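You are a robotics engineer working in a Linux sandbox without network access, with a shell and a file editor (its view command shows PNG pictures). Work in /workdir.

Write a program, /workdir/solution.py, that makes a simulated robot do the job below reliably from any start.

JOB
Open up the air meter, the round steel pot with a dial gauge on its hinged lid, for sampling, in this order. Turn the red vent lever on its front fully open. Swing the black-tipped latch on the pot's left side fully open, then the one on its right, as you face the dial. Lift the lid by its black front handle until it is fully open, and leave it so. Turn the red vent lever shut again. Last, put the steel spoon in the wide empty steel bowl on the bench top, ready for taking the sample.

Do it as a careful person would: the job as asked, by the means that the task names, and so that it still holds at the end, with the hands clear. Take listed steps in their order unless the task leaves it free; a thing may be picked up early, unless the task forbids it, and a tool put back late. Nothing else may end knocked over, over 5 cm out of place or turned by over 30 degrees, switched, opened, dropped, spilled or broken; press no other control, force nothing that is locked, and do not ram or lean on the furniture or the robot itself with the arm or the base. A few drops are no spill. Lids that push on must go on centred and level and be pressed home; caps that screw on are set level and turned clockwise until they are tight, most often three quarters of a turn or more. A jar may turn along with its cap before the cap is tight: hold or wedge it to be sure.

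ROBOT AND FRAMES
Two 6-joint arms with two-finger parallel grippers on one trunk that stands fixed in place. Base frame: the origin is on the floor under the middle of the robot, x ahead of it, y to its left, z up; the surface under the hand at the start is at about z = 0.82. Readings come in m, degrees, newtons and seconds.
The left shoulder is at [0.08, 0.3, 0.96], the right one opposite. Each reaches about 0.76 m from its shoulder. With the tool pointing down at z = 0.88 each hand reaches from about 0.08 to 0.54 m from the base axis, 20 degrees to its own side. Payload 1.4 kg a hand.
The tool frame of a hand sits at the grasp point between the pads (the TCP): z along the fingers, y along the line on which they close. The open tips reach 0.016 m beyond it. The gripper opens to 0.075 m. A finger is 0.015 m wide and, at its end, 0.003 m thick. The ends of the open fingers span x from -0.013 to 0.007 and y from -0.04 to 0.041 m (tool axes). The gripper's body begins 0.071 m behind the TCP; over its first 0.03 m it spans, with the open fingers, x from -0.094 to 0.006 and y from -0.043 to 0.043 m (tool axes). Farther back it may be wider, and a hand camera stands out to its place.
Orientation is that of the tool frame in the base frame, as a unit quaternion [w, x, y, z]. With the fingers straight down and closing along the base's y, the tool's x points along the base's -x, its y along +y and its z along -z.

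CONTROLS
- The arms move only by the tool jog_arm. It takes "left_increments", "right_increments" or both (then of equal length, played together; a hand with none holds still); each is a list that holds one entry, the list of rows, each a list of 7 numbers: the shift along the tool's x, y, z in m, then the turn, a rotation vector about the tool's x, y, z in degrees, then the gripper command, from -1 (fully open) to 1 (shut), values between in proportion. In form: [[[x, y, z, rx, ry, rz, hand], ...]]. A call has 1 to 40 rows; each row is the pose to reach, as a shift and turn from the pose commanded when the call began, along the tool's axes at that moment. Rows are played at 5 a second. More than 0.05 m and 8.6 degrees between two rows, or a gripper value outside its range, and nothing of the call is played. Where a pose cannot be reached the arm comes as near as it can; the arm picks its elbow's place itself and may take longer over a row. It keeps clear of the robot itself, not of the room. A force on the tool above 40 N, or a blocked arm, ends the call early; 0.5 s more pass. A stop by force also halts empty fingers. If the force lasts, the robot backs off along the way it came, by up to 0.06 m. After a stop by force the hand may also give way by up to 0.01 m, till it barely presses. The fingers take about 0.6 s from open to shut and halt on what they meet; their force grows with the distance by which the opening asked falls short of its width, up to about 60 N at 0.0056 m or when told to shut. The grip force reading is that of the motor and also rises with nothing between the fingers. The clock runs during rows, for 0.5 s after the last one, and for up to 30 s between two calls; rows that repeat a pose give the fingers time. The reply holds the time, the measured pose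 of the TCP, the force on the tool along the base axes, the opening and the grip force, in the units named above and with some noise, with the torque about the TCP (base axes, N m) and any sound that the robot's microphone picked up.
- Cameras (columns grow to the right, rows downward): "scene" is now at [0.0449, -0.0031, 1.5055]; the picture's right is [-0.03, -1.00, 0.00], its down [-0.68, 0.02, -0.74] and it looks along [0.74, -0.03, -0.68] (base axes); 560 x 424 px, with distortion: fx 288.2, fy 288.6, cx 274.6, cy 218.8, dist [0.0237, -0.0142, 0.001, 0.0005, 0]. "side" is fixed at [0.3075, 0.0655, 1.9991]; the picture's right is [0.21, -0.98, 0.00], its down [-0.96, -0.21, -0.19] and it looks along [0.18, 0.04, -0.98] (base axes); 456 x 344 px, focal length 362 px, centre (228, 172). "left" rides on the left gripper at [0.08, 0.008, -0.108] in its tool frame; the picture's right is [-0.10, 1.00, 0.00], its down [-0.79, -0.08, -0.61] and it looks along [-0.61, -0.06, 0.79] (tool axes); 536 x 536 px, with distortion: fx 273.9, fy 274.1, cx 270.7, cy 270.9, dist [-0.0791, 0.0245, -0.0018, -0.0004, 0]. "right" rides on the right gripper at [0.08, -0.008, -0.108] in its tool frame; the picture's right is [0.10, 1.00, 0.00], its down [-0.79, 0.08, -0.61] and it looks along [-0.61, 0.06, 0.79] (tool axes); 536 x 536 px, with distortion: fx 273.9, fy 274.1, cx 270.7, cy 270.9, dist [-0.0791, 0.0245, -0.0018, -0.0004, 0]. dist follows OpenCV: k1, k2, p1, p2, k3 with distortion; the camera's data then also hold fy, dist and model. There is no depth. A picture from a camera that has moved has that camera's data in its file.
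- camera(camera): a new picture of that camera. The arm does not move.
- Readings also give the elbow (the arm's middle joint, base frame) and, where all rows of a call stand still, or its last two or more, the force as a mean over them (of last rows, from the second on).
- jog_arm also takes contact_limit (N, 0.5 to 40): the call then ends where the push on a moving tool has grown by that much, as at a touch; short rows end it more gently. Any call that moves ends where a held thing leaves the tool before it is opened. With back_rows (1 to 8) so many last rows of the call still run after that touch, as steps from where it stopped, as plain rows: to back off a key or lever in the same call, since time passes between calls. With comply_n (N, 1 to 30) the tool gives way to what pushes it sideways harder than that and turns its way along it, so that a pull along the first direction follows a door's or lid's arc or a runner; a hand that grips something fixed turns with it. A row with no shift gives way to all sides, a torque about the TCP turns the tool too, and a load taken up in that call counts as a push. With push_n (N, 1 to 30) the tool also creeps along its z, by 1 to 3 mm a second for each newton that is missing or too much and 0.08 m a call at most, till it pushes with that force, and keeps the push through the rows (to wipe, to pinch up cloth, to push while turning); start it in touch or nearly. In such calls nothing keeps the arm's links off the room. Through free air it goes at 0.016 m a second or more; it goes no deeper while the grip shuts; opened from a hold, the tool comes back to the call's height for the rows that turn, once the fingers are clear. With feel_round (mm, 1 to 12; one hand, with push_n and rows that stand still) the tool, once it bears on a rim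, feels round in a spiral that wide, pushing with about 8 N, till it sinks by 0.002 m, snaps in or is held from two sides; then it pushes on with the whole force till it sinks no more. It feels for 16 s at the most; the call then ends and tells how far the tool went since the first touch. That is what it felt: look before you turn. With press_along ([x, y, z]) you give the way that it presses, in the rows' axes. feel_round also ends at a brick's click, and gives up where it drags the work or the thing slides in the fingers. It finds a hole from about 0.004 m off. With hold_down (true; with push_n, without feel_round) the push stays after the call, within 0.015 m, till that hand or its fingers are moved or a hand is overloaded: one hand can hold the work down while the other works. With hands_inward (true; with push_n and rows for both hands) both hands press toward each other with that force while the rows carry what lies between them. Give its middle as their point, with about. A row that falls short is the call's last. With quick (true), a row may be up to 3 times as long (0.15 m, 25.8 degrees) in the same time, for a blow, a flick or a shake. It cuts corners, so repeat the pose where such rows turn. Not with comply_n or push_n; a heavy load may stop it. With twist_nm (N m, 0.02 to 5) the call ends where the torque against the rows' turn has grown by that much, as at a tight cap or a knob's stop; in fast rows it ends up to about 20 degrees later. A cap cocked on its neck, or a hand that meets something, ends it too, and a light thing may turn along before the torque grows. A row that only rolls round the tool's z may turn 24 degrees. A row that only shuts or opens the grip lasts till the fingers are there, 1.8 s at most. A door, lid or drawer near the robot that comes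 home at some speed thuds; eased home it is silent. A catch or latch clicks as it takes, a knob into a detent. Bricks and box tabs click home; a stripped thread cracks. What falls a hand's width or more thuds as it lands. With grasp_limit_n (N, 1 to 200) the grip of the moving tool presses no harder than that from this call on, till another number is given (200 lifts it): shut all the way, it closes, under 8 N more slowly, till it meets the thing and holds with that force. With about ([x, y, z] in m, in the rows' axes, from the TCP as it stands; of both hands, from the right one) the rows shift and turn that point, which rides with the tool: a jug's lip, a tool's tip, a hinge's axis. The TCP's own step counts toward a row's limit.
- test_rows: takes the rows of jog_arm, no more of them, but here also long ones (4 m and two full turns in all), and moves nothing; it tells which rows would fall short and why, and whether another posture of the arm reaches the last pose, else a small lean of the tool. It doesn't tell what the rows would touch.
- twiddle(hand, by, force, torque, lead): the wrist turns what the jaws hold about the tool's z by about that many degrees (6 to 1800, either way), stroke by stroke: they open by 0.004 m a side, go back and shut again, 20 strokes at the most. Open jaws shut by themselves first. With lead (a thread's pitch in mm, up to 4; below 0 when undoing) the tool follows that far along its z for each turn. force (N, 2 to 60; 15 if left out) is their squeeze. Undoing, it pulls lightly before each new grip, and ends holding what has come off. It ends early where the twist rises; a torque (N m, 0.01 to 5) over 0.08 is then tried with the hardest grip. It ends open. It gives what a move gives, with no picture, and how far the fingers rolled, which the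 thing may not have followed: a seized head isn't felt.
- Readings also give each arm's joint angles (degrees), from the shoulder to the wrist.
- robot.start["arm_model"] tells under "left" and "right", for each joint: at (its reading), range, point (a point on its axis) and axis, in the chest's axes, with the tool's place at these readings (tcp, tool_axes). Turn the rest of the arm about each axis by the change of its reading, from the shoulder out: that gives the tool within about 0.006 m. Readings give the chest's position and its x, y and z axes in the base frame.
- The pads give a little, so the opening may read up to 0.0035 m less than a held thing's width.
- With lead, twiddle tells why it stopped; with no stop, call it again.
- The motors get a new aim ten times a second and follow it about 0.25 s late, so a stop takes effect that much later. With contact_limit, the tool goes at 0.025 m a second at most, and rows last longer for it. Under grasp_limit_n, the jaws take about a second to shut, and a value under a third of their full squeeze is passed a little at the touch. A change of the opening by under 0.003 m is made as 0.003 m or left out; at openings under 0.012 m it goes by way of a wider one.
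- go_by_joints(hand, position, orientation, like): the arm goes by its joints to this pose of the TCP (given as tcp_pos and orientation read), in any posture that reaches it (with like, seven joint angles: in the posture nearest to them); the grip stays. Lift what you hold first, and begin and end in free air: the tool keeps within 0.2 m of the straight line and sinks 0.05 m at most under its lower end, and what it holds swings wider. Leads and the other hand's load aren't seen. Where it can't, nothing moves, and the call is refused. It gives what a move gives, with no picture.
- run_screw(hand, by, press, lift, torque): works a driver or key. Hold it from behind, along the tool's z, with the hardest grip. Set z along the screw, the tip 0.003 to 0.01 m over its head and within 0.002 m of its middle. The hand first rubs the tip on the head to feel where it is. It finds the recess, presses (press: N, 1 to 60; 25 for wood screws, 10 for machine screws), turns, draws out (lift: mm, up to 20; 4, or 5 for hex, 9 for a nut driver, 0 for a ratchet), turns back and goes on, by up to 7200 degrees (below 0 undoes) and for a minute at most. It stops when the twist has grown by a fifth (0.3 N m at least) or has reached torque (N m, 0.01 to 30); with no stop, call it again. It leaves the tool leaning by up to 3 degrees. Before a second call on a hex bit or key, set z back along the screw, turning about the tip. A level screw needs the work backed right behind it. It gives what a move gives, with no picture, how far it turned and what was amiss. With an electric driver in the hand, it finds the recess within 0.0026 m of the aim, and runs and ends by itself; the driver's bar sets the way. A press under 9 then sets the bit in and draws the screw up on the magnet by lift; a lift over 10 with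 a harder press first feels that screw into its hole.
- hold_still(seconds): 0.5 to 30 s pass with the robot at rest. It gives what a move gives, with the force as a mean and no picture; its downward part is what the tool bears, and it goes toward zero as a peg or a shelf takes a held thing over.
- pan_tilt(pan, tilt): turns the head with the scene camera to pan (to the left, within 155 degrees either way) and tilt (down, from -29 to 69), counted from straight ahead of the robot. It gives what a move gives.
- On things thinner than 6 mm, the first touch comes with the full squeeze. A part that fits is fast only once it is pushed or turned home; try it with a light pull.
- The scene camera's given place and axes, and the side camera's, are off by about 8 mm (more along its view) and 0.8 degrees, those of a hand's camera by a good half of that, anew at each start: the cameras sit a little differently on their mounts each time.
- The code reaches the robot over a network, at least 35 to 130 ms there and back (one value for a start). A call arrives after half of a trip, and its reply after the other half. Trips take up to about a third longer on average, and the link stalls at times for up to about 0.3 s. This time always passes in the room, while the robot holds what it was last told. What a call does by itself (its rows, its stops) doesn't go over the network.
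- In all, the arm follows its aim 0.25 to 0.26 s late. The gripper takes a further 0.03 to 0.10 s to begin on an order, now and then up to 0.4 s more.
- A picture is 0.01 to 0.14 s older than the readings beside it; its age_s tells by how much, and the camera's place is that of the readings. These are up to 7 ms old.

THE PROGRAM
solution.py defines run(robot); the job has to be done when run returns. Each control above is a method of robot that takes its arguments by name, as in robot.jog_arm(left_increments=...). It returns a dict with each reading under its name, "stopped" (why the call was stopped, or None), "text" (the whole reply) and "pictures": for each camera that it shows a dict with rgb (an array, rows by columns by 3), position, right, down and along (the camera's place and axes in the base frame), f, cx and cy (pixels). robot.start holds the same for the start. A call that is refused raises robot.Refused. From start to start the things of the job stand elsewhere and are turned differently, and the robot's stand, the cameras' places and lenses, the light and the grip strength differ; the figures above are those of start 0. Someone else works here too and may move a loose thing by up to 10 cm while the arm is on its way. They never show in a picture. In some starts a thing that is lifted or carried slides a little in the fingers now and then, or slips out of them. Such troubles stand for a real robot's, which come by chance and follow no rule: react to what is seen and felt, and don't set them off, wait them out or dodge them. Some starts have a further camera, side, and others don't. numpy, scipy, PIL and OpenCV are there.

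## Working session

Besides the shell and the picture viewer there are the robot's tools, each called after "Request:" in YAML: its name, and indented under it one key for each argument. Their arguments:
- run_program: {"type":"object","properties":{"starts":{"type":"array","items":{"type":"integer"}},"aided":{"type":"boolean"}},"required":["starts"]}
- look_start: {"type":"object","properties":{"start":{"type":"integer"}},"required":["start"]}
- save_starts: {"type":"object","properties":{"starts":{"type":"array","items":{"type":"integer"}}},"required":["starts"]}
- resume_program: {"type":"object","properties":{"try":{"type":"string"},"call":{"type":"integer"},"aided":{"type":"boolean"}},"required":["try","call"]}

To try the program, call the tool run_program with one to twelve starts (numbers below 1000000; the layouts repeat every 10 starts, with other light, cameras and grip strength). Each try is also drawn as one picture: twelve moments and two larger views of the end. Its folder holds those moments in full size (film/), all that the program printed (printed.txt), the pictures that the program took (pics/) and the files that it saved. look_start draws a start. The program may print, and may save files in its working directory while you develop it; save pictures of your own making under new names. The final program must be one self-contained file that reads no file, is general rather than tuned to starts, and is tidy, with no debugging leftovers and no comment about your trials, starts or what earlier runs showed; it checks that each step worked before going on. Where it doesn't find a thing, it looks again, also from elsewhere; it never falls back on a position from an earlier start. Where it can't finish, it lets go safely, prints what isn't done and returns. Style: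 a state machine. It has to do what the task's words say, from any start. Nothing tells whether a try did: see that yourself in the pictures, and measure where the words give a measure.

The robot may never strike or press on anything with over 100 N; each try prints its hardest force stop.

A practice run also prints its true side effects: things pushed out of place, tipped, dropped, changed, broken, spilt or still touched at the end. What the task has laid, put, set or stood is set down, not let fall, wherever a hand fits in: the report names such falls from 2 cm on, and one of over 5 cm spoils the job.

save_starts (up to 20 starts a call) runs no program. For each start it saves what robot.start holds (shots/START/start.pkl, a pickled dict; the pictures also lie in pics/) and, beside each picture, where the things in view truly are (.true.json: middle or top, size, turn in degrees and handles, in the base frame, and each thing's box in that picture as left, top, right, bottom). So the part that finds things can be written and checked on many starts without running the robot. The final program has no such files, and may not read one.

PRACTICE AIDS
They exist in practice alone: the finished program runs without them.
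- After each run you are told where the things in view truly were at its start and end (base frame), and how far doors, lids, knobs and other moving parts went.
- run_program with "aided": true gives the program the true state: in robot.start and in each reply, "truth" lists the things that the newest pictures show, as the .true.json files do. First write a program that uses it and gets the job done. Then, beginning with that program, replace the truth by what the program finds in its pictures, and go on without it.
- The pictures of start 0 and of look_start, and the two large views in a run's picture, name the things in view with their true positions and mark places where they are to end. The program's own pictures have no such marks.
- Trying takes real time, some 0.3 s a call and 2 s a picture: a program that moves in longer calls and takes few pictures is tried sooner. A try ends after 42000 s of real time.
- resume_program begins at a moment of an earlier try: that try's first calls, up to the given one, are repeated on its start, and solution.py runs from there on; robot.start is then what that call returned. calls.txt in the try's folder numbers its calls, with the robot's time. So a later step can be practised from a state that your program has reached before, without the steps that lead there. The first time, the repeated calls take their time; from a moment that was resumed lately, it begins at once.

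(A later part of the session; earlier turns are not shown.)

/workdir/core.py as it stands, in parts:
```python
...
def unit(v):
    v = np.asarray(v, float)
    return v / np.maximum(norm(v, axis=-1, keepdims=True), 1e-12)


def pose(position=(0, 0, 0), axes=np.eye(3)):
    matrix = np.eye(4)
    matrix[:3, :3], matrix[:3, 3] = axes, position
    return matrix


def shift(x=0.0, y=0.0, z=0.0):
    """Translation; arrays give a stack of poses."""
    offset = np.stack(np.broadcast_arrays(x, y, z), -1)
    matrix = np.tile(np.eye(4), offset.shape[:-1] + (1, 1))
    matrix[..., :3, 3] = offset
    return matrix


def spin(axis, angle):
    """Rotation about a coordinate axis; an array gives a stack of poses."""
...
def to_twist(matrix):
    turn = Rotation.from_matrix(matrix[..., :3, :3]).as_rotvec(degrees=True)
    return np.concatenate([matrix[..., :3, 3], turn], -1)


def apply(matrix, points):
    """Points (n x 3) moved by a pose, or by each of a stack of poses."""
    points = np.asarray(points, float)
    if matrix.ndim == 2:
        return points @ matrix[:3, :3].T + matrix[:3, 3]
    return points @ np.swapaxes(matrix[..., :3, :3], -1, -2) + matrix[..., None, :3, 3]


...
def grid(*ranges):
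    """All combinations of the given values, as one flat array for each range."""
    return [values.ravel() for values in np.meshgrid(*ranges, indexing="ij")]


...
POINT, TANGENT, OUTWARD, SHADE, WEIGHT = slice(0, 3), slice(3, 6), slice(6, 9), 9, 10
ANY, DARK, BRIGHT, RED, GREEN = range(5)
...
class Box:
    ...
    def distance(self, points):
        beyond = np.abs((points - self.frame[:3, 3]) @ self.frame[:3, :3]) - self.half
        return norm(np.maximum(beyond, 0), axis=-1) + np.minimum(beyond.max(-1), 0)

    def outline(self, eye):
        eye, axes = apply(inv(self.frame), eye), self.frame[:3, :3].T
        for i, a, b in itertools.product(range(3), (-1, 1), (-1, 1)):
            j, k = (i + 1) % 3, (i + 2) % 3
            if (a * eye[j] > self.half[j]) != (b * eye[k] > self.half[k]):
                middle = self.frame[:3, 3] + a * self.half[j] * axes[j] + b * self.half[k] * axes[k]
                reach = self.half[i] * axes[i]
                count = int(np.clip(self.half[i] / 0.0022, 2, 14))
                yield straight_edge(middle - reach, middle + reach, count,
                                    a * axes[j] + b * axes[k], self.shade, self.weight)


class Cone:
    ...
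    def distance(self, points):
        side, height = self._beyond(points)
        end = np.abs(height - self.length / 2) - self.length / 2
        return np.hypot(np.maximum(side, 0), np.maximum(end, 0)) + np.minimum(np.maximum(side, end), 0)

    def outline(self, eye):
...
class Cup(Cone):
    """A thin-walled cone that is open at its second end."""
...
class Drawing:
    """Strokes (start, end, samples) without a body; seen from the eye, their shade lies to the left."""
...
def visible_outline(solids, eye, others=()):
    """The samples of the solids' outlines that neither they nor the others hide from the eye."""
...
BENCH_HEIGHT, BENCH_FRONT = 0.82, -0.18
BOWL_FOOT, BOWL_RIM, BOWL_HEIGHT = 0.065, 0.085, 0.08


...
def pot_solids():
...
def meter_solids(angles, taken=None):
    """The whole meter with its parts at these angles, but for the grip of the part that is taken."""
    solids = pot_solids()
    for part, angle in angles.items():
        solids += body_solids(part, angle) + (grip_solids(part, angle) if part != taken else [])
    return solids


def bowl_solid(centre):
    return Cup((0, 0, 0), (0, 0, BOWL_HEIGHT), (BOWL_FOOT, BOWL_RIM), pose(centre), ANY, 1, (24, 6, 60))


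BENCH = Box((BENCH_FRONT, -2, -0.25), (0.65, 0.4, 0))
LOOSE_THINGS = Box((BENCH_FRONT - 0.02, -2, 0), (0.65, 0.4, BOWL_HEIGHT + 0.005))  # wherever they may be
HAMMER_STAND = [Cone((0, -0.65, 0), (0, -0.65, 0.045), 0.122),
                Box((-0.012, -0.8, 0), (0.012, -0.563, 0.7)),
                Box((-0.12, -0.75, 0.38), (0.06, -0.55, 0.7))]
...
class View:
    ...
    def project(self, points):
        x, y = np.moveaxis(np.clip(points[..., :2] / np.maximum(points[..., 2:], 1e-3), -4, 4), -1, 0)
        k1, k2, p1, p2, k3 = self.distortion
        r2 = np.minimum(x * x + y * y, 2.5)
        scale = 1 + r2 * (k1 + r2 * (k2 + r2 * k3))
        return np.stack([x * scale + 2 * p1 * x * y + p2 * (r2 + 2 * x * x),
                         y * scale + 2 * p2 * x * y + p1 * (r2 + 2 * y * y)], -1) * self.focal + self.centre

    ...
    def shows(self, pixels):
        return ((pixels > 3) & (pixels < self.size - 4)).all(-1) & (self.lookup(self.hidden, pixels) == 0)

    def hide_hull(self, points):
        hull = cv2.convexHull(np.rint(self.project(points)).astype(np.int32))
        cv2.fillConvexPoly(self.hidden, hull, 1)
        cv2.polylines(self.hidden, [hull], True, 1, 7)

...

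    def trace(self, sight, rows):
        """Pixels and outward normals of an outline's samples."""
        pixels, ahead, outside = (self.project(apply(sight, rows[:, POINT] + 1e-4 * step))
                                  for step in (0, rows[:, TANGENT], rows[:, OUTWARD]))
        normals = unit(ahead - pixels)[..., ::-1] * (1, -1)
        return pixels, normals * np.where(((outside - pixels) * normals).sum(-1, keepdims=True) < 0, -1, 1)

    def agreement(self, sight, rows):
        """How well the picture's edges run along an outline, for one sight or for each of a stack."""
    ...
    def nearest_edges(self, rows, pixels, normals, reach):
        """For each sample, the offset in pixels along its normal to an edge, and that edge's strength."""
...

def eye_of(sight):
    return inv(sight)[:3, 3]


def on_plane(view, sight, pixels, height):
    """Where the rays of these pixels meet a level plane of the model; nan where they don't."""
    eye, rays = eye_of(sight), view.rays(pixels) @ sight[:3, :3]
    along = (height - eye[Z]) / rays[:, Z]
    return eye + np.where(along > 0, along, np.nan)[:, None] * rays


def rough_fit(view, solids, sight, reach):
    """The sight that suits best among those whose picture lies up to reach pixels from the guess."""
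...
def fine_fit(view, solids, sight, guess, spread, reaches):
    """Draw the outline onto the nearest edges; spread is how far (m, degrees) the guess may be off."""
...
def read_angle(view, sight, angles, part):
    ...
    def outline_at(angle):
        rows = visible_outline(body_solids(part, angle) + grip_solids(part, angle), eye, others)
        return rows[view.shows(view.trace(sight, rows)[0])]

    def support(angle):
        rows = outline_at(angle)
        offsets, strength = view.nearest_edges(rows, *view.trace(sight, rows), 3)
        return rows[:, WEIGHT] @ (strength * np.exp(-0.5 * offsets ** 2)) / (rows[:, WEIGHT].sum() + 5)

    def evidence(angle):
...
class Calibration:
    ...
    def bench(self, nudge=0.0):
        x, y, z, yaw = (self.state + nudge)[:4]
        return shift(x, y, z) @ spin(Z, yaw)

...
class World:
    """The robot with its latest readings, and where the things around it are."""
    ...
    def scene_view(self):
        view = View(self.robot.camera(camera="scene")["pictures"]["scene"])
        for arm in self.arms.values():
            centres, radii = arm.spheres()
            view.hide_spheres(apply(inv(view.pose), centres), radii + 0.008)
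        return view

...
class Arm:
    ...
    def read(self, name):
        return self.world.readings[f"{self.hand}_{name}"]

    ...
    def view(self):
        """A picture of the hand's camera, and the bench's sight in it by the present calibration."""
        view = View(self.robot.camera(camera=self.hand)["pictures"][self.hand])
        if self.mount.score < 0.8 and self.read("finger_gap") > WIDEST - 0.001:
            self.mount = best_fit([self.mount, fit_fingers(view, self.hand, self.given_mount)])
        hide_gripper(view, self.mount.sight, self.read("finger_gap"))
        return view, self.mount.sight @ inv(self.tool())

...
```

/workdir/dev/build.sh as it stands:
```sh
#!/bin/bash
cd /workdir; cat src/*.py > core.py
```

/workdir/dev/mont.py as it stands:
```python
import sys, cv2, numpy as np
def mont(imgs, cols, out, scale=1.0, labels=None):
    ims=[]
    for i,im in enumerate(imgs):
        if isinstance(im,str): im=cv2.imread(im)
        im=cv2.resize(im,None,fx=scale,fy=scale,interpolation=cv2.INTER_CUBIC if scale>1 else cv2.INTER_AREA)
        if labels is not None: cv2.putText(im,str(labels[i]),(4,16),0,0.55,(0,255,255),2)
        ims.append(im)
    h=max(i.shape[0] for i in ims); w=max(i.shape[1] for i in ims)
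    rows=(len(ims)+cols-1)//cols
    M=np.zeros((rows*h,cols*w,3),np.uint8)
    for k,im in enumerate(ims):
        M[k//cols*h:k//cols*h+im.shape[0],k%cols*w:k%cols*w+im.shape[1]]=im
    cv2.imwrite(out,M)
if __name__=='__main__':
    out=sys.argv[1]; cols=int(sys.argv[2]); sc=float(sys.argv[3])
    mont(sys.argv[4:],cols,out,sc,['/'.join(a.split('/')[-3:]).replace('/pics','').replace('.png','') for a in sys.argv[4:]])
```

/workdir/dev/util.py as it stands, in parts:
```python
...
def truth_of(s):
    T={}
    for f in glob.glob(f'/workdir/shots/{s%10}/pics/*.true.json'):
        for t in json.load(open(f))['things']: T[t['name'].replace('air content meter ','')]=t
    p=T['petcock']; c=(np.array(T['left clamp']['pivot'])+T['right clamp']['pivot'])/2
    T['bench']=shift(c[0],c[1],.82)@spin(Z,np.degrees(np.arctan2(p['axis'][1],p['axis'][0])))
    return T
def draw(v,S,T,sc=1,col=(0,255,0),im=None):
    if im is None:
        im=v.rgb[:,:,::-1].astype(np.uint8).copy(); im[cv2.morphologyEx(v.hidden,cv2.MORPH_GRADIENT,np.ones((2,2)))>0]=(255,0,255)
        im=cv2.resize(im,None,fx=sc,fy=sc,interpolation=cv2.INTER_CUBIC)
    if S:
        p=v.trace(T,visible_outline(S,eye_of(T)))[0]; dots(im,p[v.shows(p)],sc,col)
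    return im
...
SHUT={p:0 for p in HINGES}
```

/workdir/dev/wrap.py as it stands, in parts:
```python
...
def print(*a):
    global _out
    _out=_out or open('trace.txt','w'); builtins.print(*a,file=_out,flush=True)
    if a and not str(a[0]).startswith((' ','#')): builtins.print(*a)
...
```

View /workdir/tmp/m.png

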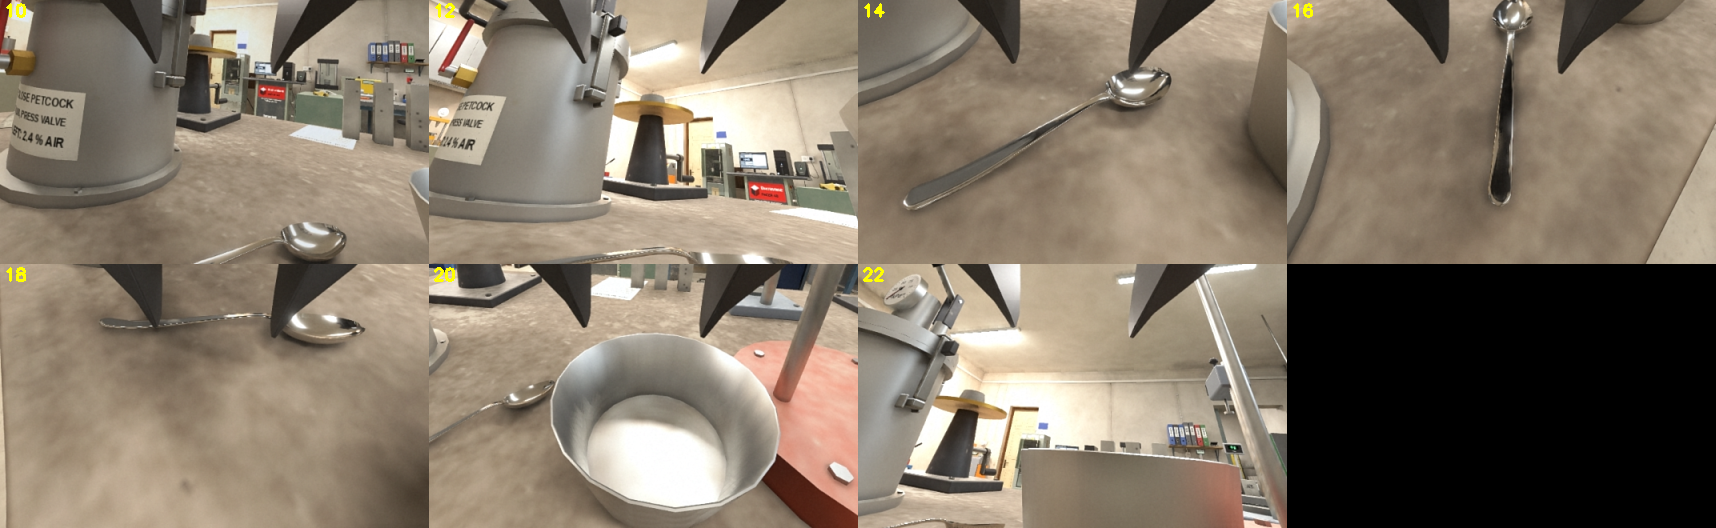

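```bash
cd /workdir/dev; cat > d3.py <<'E'
from util import *
from scipy.optimize import least_squares
V=pickle.load(open('../tmp/V.pkl','rb'))
P=np.array([(-94.5,2,3),(-90,5,3),(-75,6,3),(-50,6.5,4.5),(-26,6,8),(0,4,12),(24,3,17),(33,4,15),(39,12,13),(48,17.5,12),(60,19.5,12),(75,17,12),(88,10,12),(94.5,2,12)],float)
def solids(P):
    c=np.vstack([P,P[::-1]*(1,-1,1)])/1000
    return [Drawing([(a,b,int(norm(a-b)/.003)+1 if N is None else N[i]) for i,(a,b) in enumerate(zip(c,np.roll(c,-1,0)))],ANY)]
N=None; N=[s[2] for s in solids(P)[0].strokes]
def rows_of(P,S): return np.vstack(list(solids(P)[0].outline(eye_of(S))))
ids=[10,14,16,18]; S={}
for n in ids:
    v,g,T=V[n]; r=np.arange(-.012,.0121,.001); x,y,a=grid(r,r,np.arange(-4,4.1,1)); tr=g@T@shift(x,y)@spin(Z,a); k=v.agreement(tr,rows_of(P,g@T)).argmax(); S[n]=tr[k]; print(n,x[k],y[k],a[k])
P0=P.copy(); x=np.zeros(2*len(P)+3*len(ids))
def un(x):
    Q=P0.copy(); Q[:,1:]+=x[:2*len(P)].reshape(-1,2); d=x[2*len(P):].reshape(-1,3)
    return Q,{n:S[n]@shift(e[0]/1000,e[1]/1000)@spin(Z,e[2]) for n,e in zip(ids,d)}
for reach in (6,5,4,3,3):
    Q,SS=un(x); obs={}
    for n in ids:
        v=V[n][0]; r=rows_of(Q,SS[n]); p,nr=v.trace(SS[n],r); o,st=v.nearest_edges(r,p,nr,reach); obs[n]=(p+o[:,None]*nr,nr,st*v.shows(p))
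    def res(x):
        Q,SS=un(x); return np.concatenate([((V[n][0].project(apply(SS[n],rows_of(Q,SS[n])[:,POINT]))-obs[n][0])*obs[n][1]).sum(1)*obs[n][2] for n in ids]+[x*.5])
    x=least_squares(res,x,loss='soft_l1',diff_step=None,max_nfev=8).x
Q,SS=un(x); print(Q.round(1).tolist(),x[2*len(P):])
ims=[]
for n in ids:
    v=V[n][0]; im=draw(v,solids(Q),SS[n],2); p=v.trace(SS[n],rows_of(Q,SS[n]))[0]*2; a=np.maximum(p.min(0)-20,0).astype(int); b=(p.max(0)+20).astype(int); im=im[a[1]:b[1],a[0]:b[0]][::-1,::-1]
    ims.append(np.ascontiguousarray(np.rot90(im) if n==16 else im))
for n in (20,22):
    v,g,T=V[n]; ims.append(draw(v,[bowl_solid((-.034,-.442,0))],g,1)[:300][::-1,::-1].copy())
mont(ims,2,'../tmp/m.png')
E
python3 d3.py
```

```text
10 0.0010000000000000113 0.0010000000000000113 0.0
14 -0.0009999999999999905 -0.0019999999999999914 1.0
16 1.0408340855860843e-17 -0.003999999999999993 1.0
18 -0.004999999999999994 0.0010000000000000113 2.0
[[-94.5, 2.8, 2.9], [-90.0, 5.1, 3.3], [-75.0, 5.8, 3.1], [-50.0, 5.4, 5.2], [-26.0, 3.6, 9.3], [0.0, 1.6, 14.3], [24.0, 1.9, 17.9], [33.0, 1.7, 13.7], [39.0, 12.9, 13.9], [48.0, 18.0, 13.0], [60.0, 20.2, 12.1], [75.0, 17.0, 14.9], [88.0, 10.8, 13.2], [94.5, 1.4, 12.9]] [ 2.095 -0.537 -0.123 -0.599  0.867 -0.106 -0.461  0.62  -0.357 -0.428 -1.904 -0.128]
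```

View /workdir/tmp/m.png

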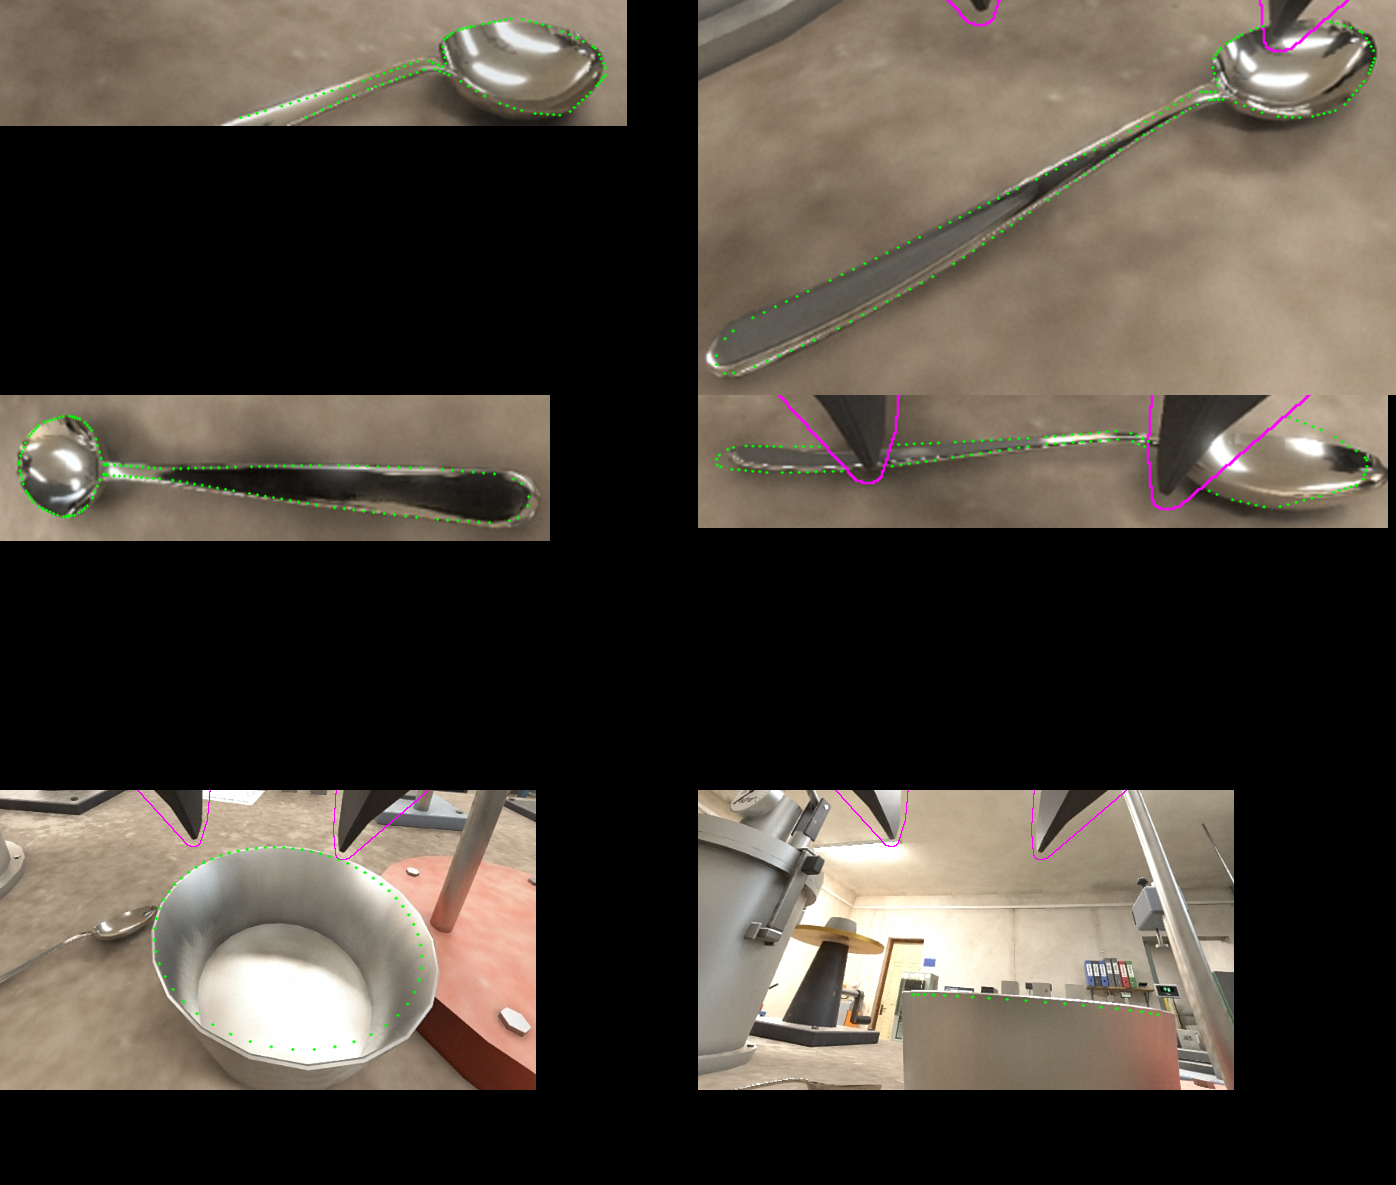

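```bash
cd /workdir/dev; cat > d4.py <<'E'
from util import *
V=pickle.load(open('../tmp/V.pkl','rb')); v,g,T=V[20]
f=lambda p,h:on_plane(v,g,np.array([(535-x,299-(y-790)) for x,y in p],float),h)
for nm,p,h in (('rim',[(153,945),(438,975),(280,846),(305,1068)],.081),('floor',[(198,990),(372,1000),(283,923)],.006)):
    q=f(p,h); A=np.c_[2*q[:,:2],np.ones(len(q))]; s=np.linalg.lstsq(A,(q[:,:2]**2).sum(1))[0]; print(nm,s[:2],np.sqrt(s[2]+s[0]**2+s[1]**2))
print('foot',f([(290,1089)],0))
D=[]
for s in range(20):
    class R: pass
    r=R(); r.start=pickle.load(open(f'../shots/{s}/start.pkl','rb')); r.camera=lambda **k:r.start; w=World(r); T=truth_of(s); B=T['bench']
    v=w.scene_view(); g=inv(v.pose)@B; sol=meter_solids(SHUT); fit=fine_fit(v,sol,rough_fit(v,sol,g,24),g,(.01,1.),(6,4,3,3))
    t=T['sampling spoon']; sp=inv(B)@shift(*t['centre'][:2],.82)@spin(Z,t['yaw']); bw=apply(inv(B),T['weighing bowl']['centre'])*(1,1,0)
    D.append((v,fit.sight,sp,bw))
    if s<10: print(s,round(fit.score,2),to_twist(sp)[[0,1,5]],bw[:2],t['size'],T['weighing bowl']['size'])
pickle.dump(D,open('../tmp/S.pkl','wb'))
ims=[]
for v,S,sp,bw in D:
    xs=np.arange(.13,-.23,-.002); ys=np.arange(-.06,-.6,-.002); P=np.stack([*np.meshgrid(xs,ys,indexing='ij'),np.full((len(xs),len(ys)),.008)],-1)
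    q=v.project(apply(S,P)).astype(np.float32); im=cv2.remap(v.rgb[:,:,::-1].astype(np.uint8),q,None,cv2.INTER_CUBIC); im[~v.shows(q)]//=2; ims.append(im)
mont(ims,5,'../tmp/m.png',1.2,range(20))
E
python3 d4.py
```

```text
rim [-0.037 -0.446] 0.08849686398300503
floor [-0.038 -0.447] 0.06722912226395995
foot [[-0.101 -0.453  0.   ]]
0 0.81 [ -0.052  -0.25  -44.   ] [-0.034 -0.442] [0.189, 0.039, 0.018] [0.18, 0.171, 0.081]
1 0.79 [ -0.041  -0.239 109.   ] [-0.093 -0.445] [0.189, 0.039, 0.018] [0.18, 0.171, 0.081]
2 0.78 [-0.058 -0.2   10.   ] [-0.002 -0.387] [0.189, 0.039, 0.018] [0.18, 0.171, 0.081]
3 0.8 [ -0.045  -0.182 176.   ] [-0.093 -0.445] [0.189, 0.039, 0.018] [0.18, 0.171, 0.081]
4 0.82 [  -0.079   -0.258 -173.   ] [-0.045 -0.447] [0.189, 0.039, 0.018] [0.18, 0.171, 0.081]
5 0.81 [ -0.127  -0.221 129.   ] [-0.078 -0.448] [0.189, 0.039, 0.018] [0.18, 0.171, 0.081]
6 0.79 [  -0.121   -0.196 -104.   ] [-0.07  -0.423] [0.189, 0.039, 0.018] [0.18, 0.171, 0.081]
7 0.79 [ -0.072  -0.241 -37.   ] [-0.093 -0.445] [0.189, 0.039, 0.018] [0.18, 0.171, 0.081]
8 0.83 [  -0.096   -0.242 -117.   ] [-0.093 -0.445] [0.189, 0.039, 0.018] [0.18, 0.171, 0.081]
9 0.8 [-0.125 -0.243 83.   ] [-0.093 -0.445] [0.189, 0.039, 0.018] [0.18, 0.171, 0.081]
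```

View /workdir/tmp/m.png

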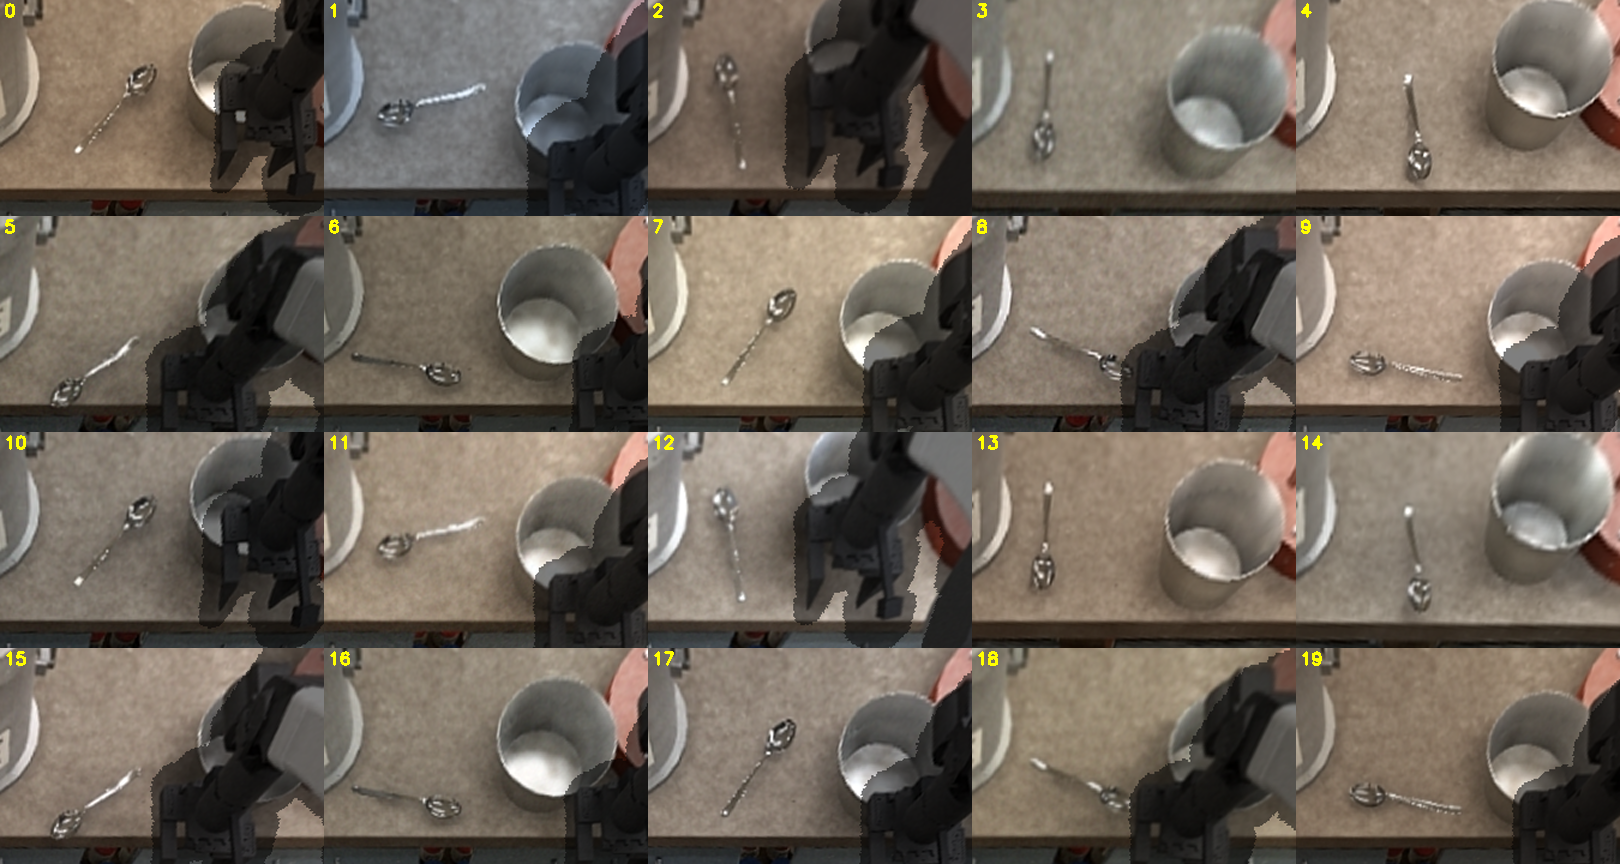

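```bash
cd /workdir; python3 - <<'E'
p='/workdir/src/b_solids.py'; s=open(p).read()
s=s.replace('''    def outline(self, eye):
        eye, axes = apply''','''    def corners(self):
        return apply(self.frame, self.half * list(itertools.product((-1, 1), repeat=3)))

    def outline(self, eye):
        eye, axes = apply''')
s=s.replace('''    def outline(self, eye):
        height = (eye''','''    def corners(self):
        across = unit(np.cross(self.axis, (1, 2, 3)))
        ring = Rotation.from_rotvec(np.outer(range(0, 360, 15), self.axis), degrees=True).apply(across)
        return np.vstack([end + radius * ring for end, radius in zip(self.ends, self.radii)])

    def outline(self, eye):
        height = (eye''')
s=s.replace('''    def outline(self, eye):
        for start, end, count''','''    def corners(self):
        return np.array([start for start, _, _ in self.strokes])

    def outline(self, eye):
        for start, end, count''')
open(p,'w').write(s)

p='/workdir/src/c_things.py'; s=open(p).read()
s=s.replace("BOWL_FOOT, BOWL_RIM, BOWL_HEIGHT = 0.065, 0.085, 0.08\n","""BOWL_FOOT, BOWL_RIM, BOWL_FLOOR, BOWL_HEIGHT = 0.067, 0.0875, 0.006, 0.081
# The spoon as it lies, from the handle's end to the head's tip: x, half its width, its height.
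SPOON = np.array([(-94.5, 3, 3), (-90, 5.5, 3), (-75, 6.2, 3), (-50, 5.8, 5), (-26, 4, 8.5), (0, 2.3, 13),
                  (24, 2.3, 16.5), (33, 2.5, 14), (39, 13, 13), (48, 18, 13), (60, 19.5, 13), (75, 17, 13),
                  (88, 10.5, 13), (94.5, 2, 13)]) / 1000
SPOON_NECK = 0.033
""")
s=s.replace("Cup((0, 0, 0), (0, 0, BOWL_HEIGHT)","Cup((0, 0, BOWL_FLOOR / 2), (0, 0, BOWL_HEIGHT)")
s=s.replace('''BENCH = Box(''','''def spoon_drawing():
    corners = np.vstack([SPOON, SPOON[::-1] * (1, -1, 1)])
    return Drawing([(a, b, int(norm(a - b) / 0.005) + 1) for a, b in zip(corners, np.roll(corners, -1, axis=0))], ANY)


def spoon_spheres(frame):
    x = np.linspace(-0.09, 0.082, 12)
    half_width, height = (np.interp(x, SPOON[:, X], SPOON[:, column]) for column in (Y, Z))
    return np.c_[apply(frame, np.c_[x, 0 * x, height]), np.maximum(half_width, 0.005)]


BENCH = Box(''')
open(p,'w').write(s)

p='/workdir/src/e_vision.py'; s=open(p).read()
s=s.replace('''    def trace(self, sight, rows):''','''    def hide_solids(self, sight, solids):
        for solid in solids:
            corners = apply(sight, solid.corners())
            if (corners[:, Z] > 0.02).any():
                self.hide_hull(corners[corners[:, Z] > 0.02])

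    def trace(self, sight, rows):''')
s=s.replace('''

def eye_of(sight):''','''
    def support(self, sight, rows, tolerance=1.0):
        """The share of an outline, as far as it is shown, that has an edge within the tolerance (pixels)."""
        rows = rows[self.shows(self.trace(sight, rows)[0])]
        offsets, strength = self.nearest_edges(rows, *self.trace(sight, rows), 2 + tolerance)
        return rows[:, WEIGHT] @ (strength * np.exp(-0.5 * (offsets / tolerance) ** 2)) / (rows[:, WEIGHT].sum() + 5)


def eye_of(sight):''')
s=s.replace('''        rows = outline_at(angle)
        offsets, strength = view.nearest_edges(rows, *view.trace(sight, rows), 3)
        return rows[:, WEIGHT] @ (strength * np.exp(-0.5 * offsets ** 2)) / (rows[:, WEIGHT].sum() + 5)
''','''        return view.support(sight, outline_at(angle))
''')
open(p,'w').write(s)
E
cat > src/f_loose.py <<'E'
# ---------------------------------------------------------------- seeing the bowl and the spoon

Finding = namedtuple("Finding", "place score")
FIXED_THINGS = pot_solids() + HAMMER_STAND[:1]
CELL = 0.002
BENCH_CELLS = np.stack(np.meshgrid(np.arange(BENCH_FRONT - 0.04, 0.34, CELL), np.arange(-0.85, 0.4, CELL),
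                                   0.0, indexing="ij"), -1)[:, :, 0]


def slide_fit(view, sight, solid, place, turns):
    """Shift and turn a thing on the bench, in ever finer steps, until its outline suits the picture best."""
    rows = visible_outline([solid], eye_of(sight @ place))
    for scale in (1, 0.4):
        steps = scale * np.linspace(-0.008, 0.008, 11)
        x, y, yaw = grid(steps, steps, scale * np.asarray(turns))
        trials = place @ shift(x, y) @ spin(Z, yaw)
        place = trials[view.agreement(sight @ trials, rows).argmax()]
    tolerance = np.hypot(1, 0.002 * view.focal[0] / norm(eye_of(sight @ place)))
    return Finding(place, view.support(sight @ place, rows, tolerance))


def search_bowl(view, sight):
    """The place on the bench whose outline is most like the bowl's."""
    centres = BENCH_CELLS[::4, ::4].reshape(-1, 3)
    centres = centres[(centres[:, X] > BENCH_FRONT) & (distance(FIXED_THINGS, centres) > BOWL_FOOT - 0.02)]
    centres = centres[apply(sight, centres)[:, Z] > 0.05]
    bowl = bowl_solid((0, 0, 0))
    rim = list(bowl.outline(np.array([0.001, 0, 1])))[-1]
    votes = view.agreement(sight @ shift(*centres.T), rim)
    findings = []
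    for _ in range(4):
        best = centres[votes.argmax()]
        if votes.max() > 0.12 * len(rim):
            findings.append(slide_fit(view, sight, bowl, pose(best), [0]))
        votes[norm(centres - best, axis=1) < 0.015] = 0
    return max(findings, key=lambda finding: finding.score, default=Finding(None, 0.0))


def spoon_kernels(yaw):
    """Filters for the handle and for the head, which weigh each against a band of bench around it."""
    steps = np.arange(-60, 61) * CELL
    x, y, _ = apply(spin(Z, -yaw), np.transpose(grid(steps, steps, 0.0))).T.reshape(3, len(steps), -1)
    beside = np.maximum(np.abs(y) - np.interp(x, SPOON[:, X], SPOON[:, Y]), 0)
    outside = np.hypot(beside, np.maximum(np.abs(x) - SPOON[-1, X], 0))
    for piece in (x < SPOON_NECK, x >= SPOON_NECK):
        within, band = piece & (outside < 0.001), piece & (outside > 0.008) & (outside < 0.02)
        yield within / within.sum() - band / band.sum()


def search_spoon(view, sight, solids):
    """The place, clear of these solids, where something of the spoon's shape stands out from the bench."""
    view.hide_solids(sight, solids)
    cells = apply(sight, BENCH_CELLS + (0, 0, 0.009))
    pixels = view.project(cells).astype(np.float32)
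    known = view.shows(pixels) & (cells[..., Z] > 0.03) & (BENCH_CELLS[..., X] > BENCH_FRONT + 0.004)
    known &= norm(cells, axis=-1) < 3.2 * eye_of(sight)[Z]
    if known.sum() < 1000:
        return Finding(None, 0.0)
    top = cv2.remap(view.rgb, pixels, None, cv2.INTER_LINEAR)
    top[~known] = np.median(top[known], axis=0)
    contrast = norm(np.log((top + 10) / (cv2.medianBlur(top.astype(np.uint8), 35) + 10.0)), axis=-1)
    marks = np.where(known, 1 - 1 / (1 + (contrast / (4 * np.median(contrast[known]) + 0.01)) ** 2), 0.25)
    best = Finding(None, 0.0)
    for yaw in range(0, 360, 5):
        handle, head = (cv2.filter2D(marks.astype(np.float32), -1, kernel) for kernel in spoon_kernels(yaw))
        scores = np.sqrt(np.maximum(handle, 0) * np.maximum(head, 0))
        if scores.max() > best.score:
            best = Finding(pose(BENCH_CELLS.reshape(-1, 3)[scores.argmax()]) @ spin(Z, yaw), scores.max())
    if best.place is None:
        return best
    refined = slide_fit(view, sight, spoon_drawing(), best.place, np.linspace(-5, 5, 9))
    print(f"      spoon {best.score:.2f} {refined.score:.2f}")  # DEBUG
    return Finding(refined.place, best.score)


E
dev/build.sh; cd dev; cat > t_loose.py <<'E'
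from util import *
import core, copy
msg=[]; core.print=lambda *a:msg.append(a[0][12:])
D=pickle.load(open('../tmp/S.pkl','rb'))+[(v,g,T,np.array([-.034,-.442,0])) for v,g,T in pickle.load(open('../tmp/V.pkl','rb')).values()]
for i,(v,S,sp,bw) in enumerate(D):
    t=time.time(); b=search_bowl(v,S); t1=time.time(); sol=meter_solids(SHUT)+HAMMER_STAND[:1]+[bowl_solid(bw)]
    f=search_spoon(v,S,sol); t2=time.time()
    g=search_spoon(v,S,[Box((-.1,-.025,0),(.1,.025,.02),sp)]); b2=search_bowl(v,S)
    print(i,'bowl %.2f'%b.score,b.place is not None and ((b.place[:2,3]-bw[:2])*1000).round(),'false %.2f'%b2.score,'| spoon',f.place is not None and (to_twist(inv(sp)@f.place)[[0,1,5]]*(1000,1000,1)).round(),msg,'%.1f %.1fs'%(t1-t,t2-t1)); msg.clear()
E
python3 t_loose.py
```

```text
0 bowl 0.45 [371. 553.] false 0.43 | spoon [ 1. -1. -1.] ['0.44 0.56', '0.31 0.31'] 0.2 1.6s
1 bowl 0.39 [364. 499.] false 0.40 | spoon [ 1.  4. -5.] ['0.45 0.53', '0.39 0.38'] 0.2 1.6s
2 bowl 0.39 [269. 399.] false 0.41 | spoon [ 370.  506. -165.] ['0.39 0.32', '0.39 0.35'] 0.2 1.4s
3 bowl 0.36 [350. 343.] false 0.44 | spoon [21. -5. -3.] ['0.60 0.60', '0.46 0.45'] 0.2 1.4s
4 bowl 0.36 [265. 403.] false 0.47 | spoon [16. -4. -3.] ['0.67 0.59', '0.41 0.36'] 0.2 1.6s
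5 bowl 0.46 [376. 478.] false 0.36 | spoon [-696.   83. -171.] ['0.58 0.36', '0.58 0.36'] 0.2 1.5s
6 bowl 0.49 [-9.  6.] false 0.42 | spoon [ -7. -14.  -0.] ['0.53 0.40', '0.37 0.36'] 0.2 1.6s
7 bowl 0.42 [414. 552.] false 0.41 | spoon [11. -1. -0.] ['0.63 0.60', '0.49 0.40'] 0.2 1.6s
8 bowl 0.43 [415. 498.] false 0.41 | spoon [ 328.  566. -102.] ['0.51 0.35', '0.52 0.35'] 0.2 1.6s
9 bowl 0.46 [422. 550.] false 0.42 | spoon [-9.  6. -0.] ['0.47 0.55', '0.41 0.39'] 0.2 1.6s
10 bowl 0.42 [315. 493.] false 0.43 | spoon [-1.  2.  2.] ['0.47 0.53', '0.41 0.38'] 0.2 1.6s
11 bowl 0.43 [422. 547.] false 0.39 | spoon [6. 6. 6.] ['0.51 0.57', '0.50 0.28'] 0.2 1.6s
12 bowl 0.40 [289. 451.] false 0.41 | spoon [ 219. -653.  -56.] ['0.48 0.38', '0.49 0.38'] 0.2 1.6s
13 bowl 0.36 [345. 347.] false 0.40 | spoon [ 3.  8. -2.] ['0.65 0.45', '0.36 0.47'] 0.2 1.5s
14 bowl 0.40 [268. 406.] false 0.40 | spoon [14.  1. -8.] ['0.56 0.42', '0.42 0.48'] 0.2 1.6s
15 bowl 0.37 [365. 512.] false 0.38 | spoon [-700.   76. -168.] ['0.51 0.37', '0.51 0.37'] 0.2 1.6s
16 bowl 0.70 [-4.  0.] false 0.41 | spoon [ -4. -11.  -5.] ['0.54 0.51', '0.37 0.29'] 0.2 1.5s
17 bowl 0.49 [413. 562.] false 0.40 | spoon [12.  1. -0.] ['0.62 0.62', '0.45 0.41'] 0.2 1.6s
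18 bowl 0.44 [400. 502.] false 0.41 | spoon [ 348.  553. -110.] ['0.52 0.41', '0.52 0.41'] 0.2 1.6s
19 bowl 0.45 [426. 550.] false 0.40 | spoon [3. 2. 6.] ['0.51 0.59', '0.42 0.29'] 0.2 1.6s
20 bowl 0.39 [238. 346.] false 0.33 | spoon [-0.  1.  0.] ['0.49 0.63', '0.27 0.32'] 0.2 1.6s
21 bowl 0.45 [115. 198.] false 0.45 | spoon [ 4.  3. -2.] ['0.37 0.70', '0.17 0.18'] 0.1 1.5s
22 bowl 0.28 [351. 314.] false 0.28 | spoon False [] 0.1 0.0s
23 bowl 0.31 [ 96. 101.] false 0.34 | spoon [-1. -1.  1.] ['0.38 0.77', '0.33 0.29'] 0.1 1.6s
24 bowl 0.33 [ 119. -379.] false 0.39 | spoon [-0. -3.  1.] ['0.56 0.81', '0.19 0.38'] 0.1 1.6s
25 bowl 0.36 [  2. 805.] false 0.39 | spoon [-5. -1.  2.] ['0.28 0.70', '0.17 0.07'] 0.1 1.6s
26 bowl 0.77 [-4. -5.] false 0.36 | spoon [  79.  385. -175.] ['0.45 0.43', '0.45 0.43'] 0.2 1.6s
27 bowl 0.72 [ 4. -3.] false 0.29 | spoon False [] 0.1 0.0s
```

```bash
cd /workdir/dev; cat > d5.py <<'E'
from util import *
D=pickle.load(open('../tmp/S.pkl','rb')); ims=[]
for i in (3,5,12):
    v,S,sp,bw=D[i]; v.hide_solids(S,meter_solids(SHUT)+HAMMER_STAND[:1])
    px=v.project(apply(S,BENCH_CELLS+(0,0,.009))).astype(np.float32); top=cv2.remap(v.rgb,px,None,cv2.INTER_LINEAR); known=v.shows(px)&(BENCH_CELLS[...,X]>BENCH_FRONT+.004); im=top[...,::-1].astype(np.uint8); im[~known]//=2
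    top[~known]=np.median(top[known],axis=0); c=norm(np.log((top+10)/(cv2.medianBlur(top.astype(np.uint8),35)+10.)),axis=-1); m=np.where(known,1-1/(1+(c/(4*np.median(c[known])+.01))**2),.25)
    ims+= [im[::-1,::-1].copy(),cv2.cvtColor((m*255).astype(np.uint8),8)[::-1,::-1].copy()]
    v,S,sp,bw=D[{3:3,5:4,12:13}[i]]; p=v.project(apply(S,bw+(0,0,.05))).astype(int); ims.append(draw(v,[bowl_solid(bw)],S,4)[p[1]*4-140:p[1]*4+140,p[0]*4-160:p[0]*4+160])
M=np.vstack([np.hstack(ims[k:k+3]) for k in (0,3,6)]); cv2.imwrite('../tmp/m.png',M)
E
python3 d5.py
```

```text
(no output)
```

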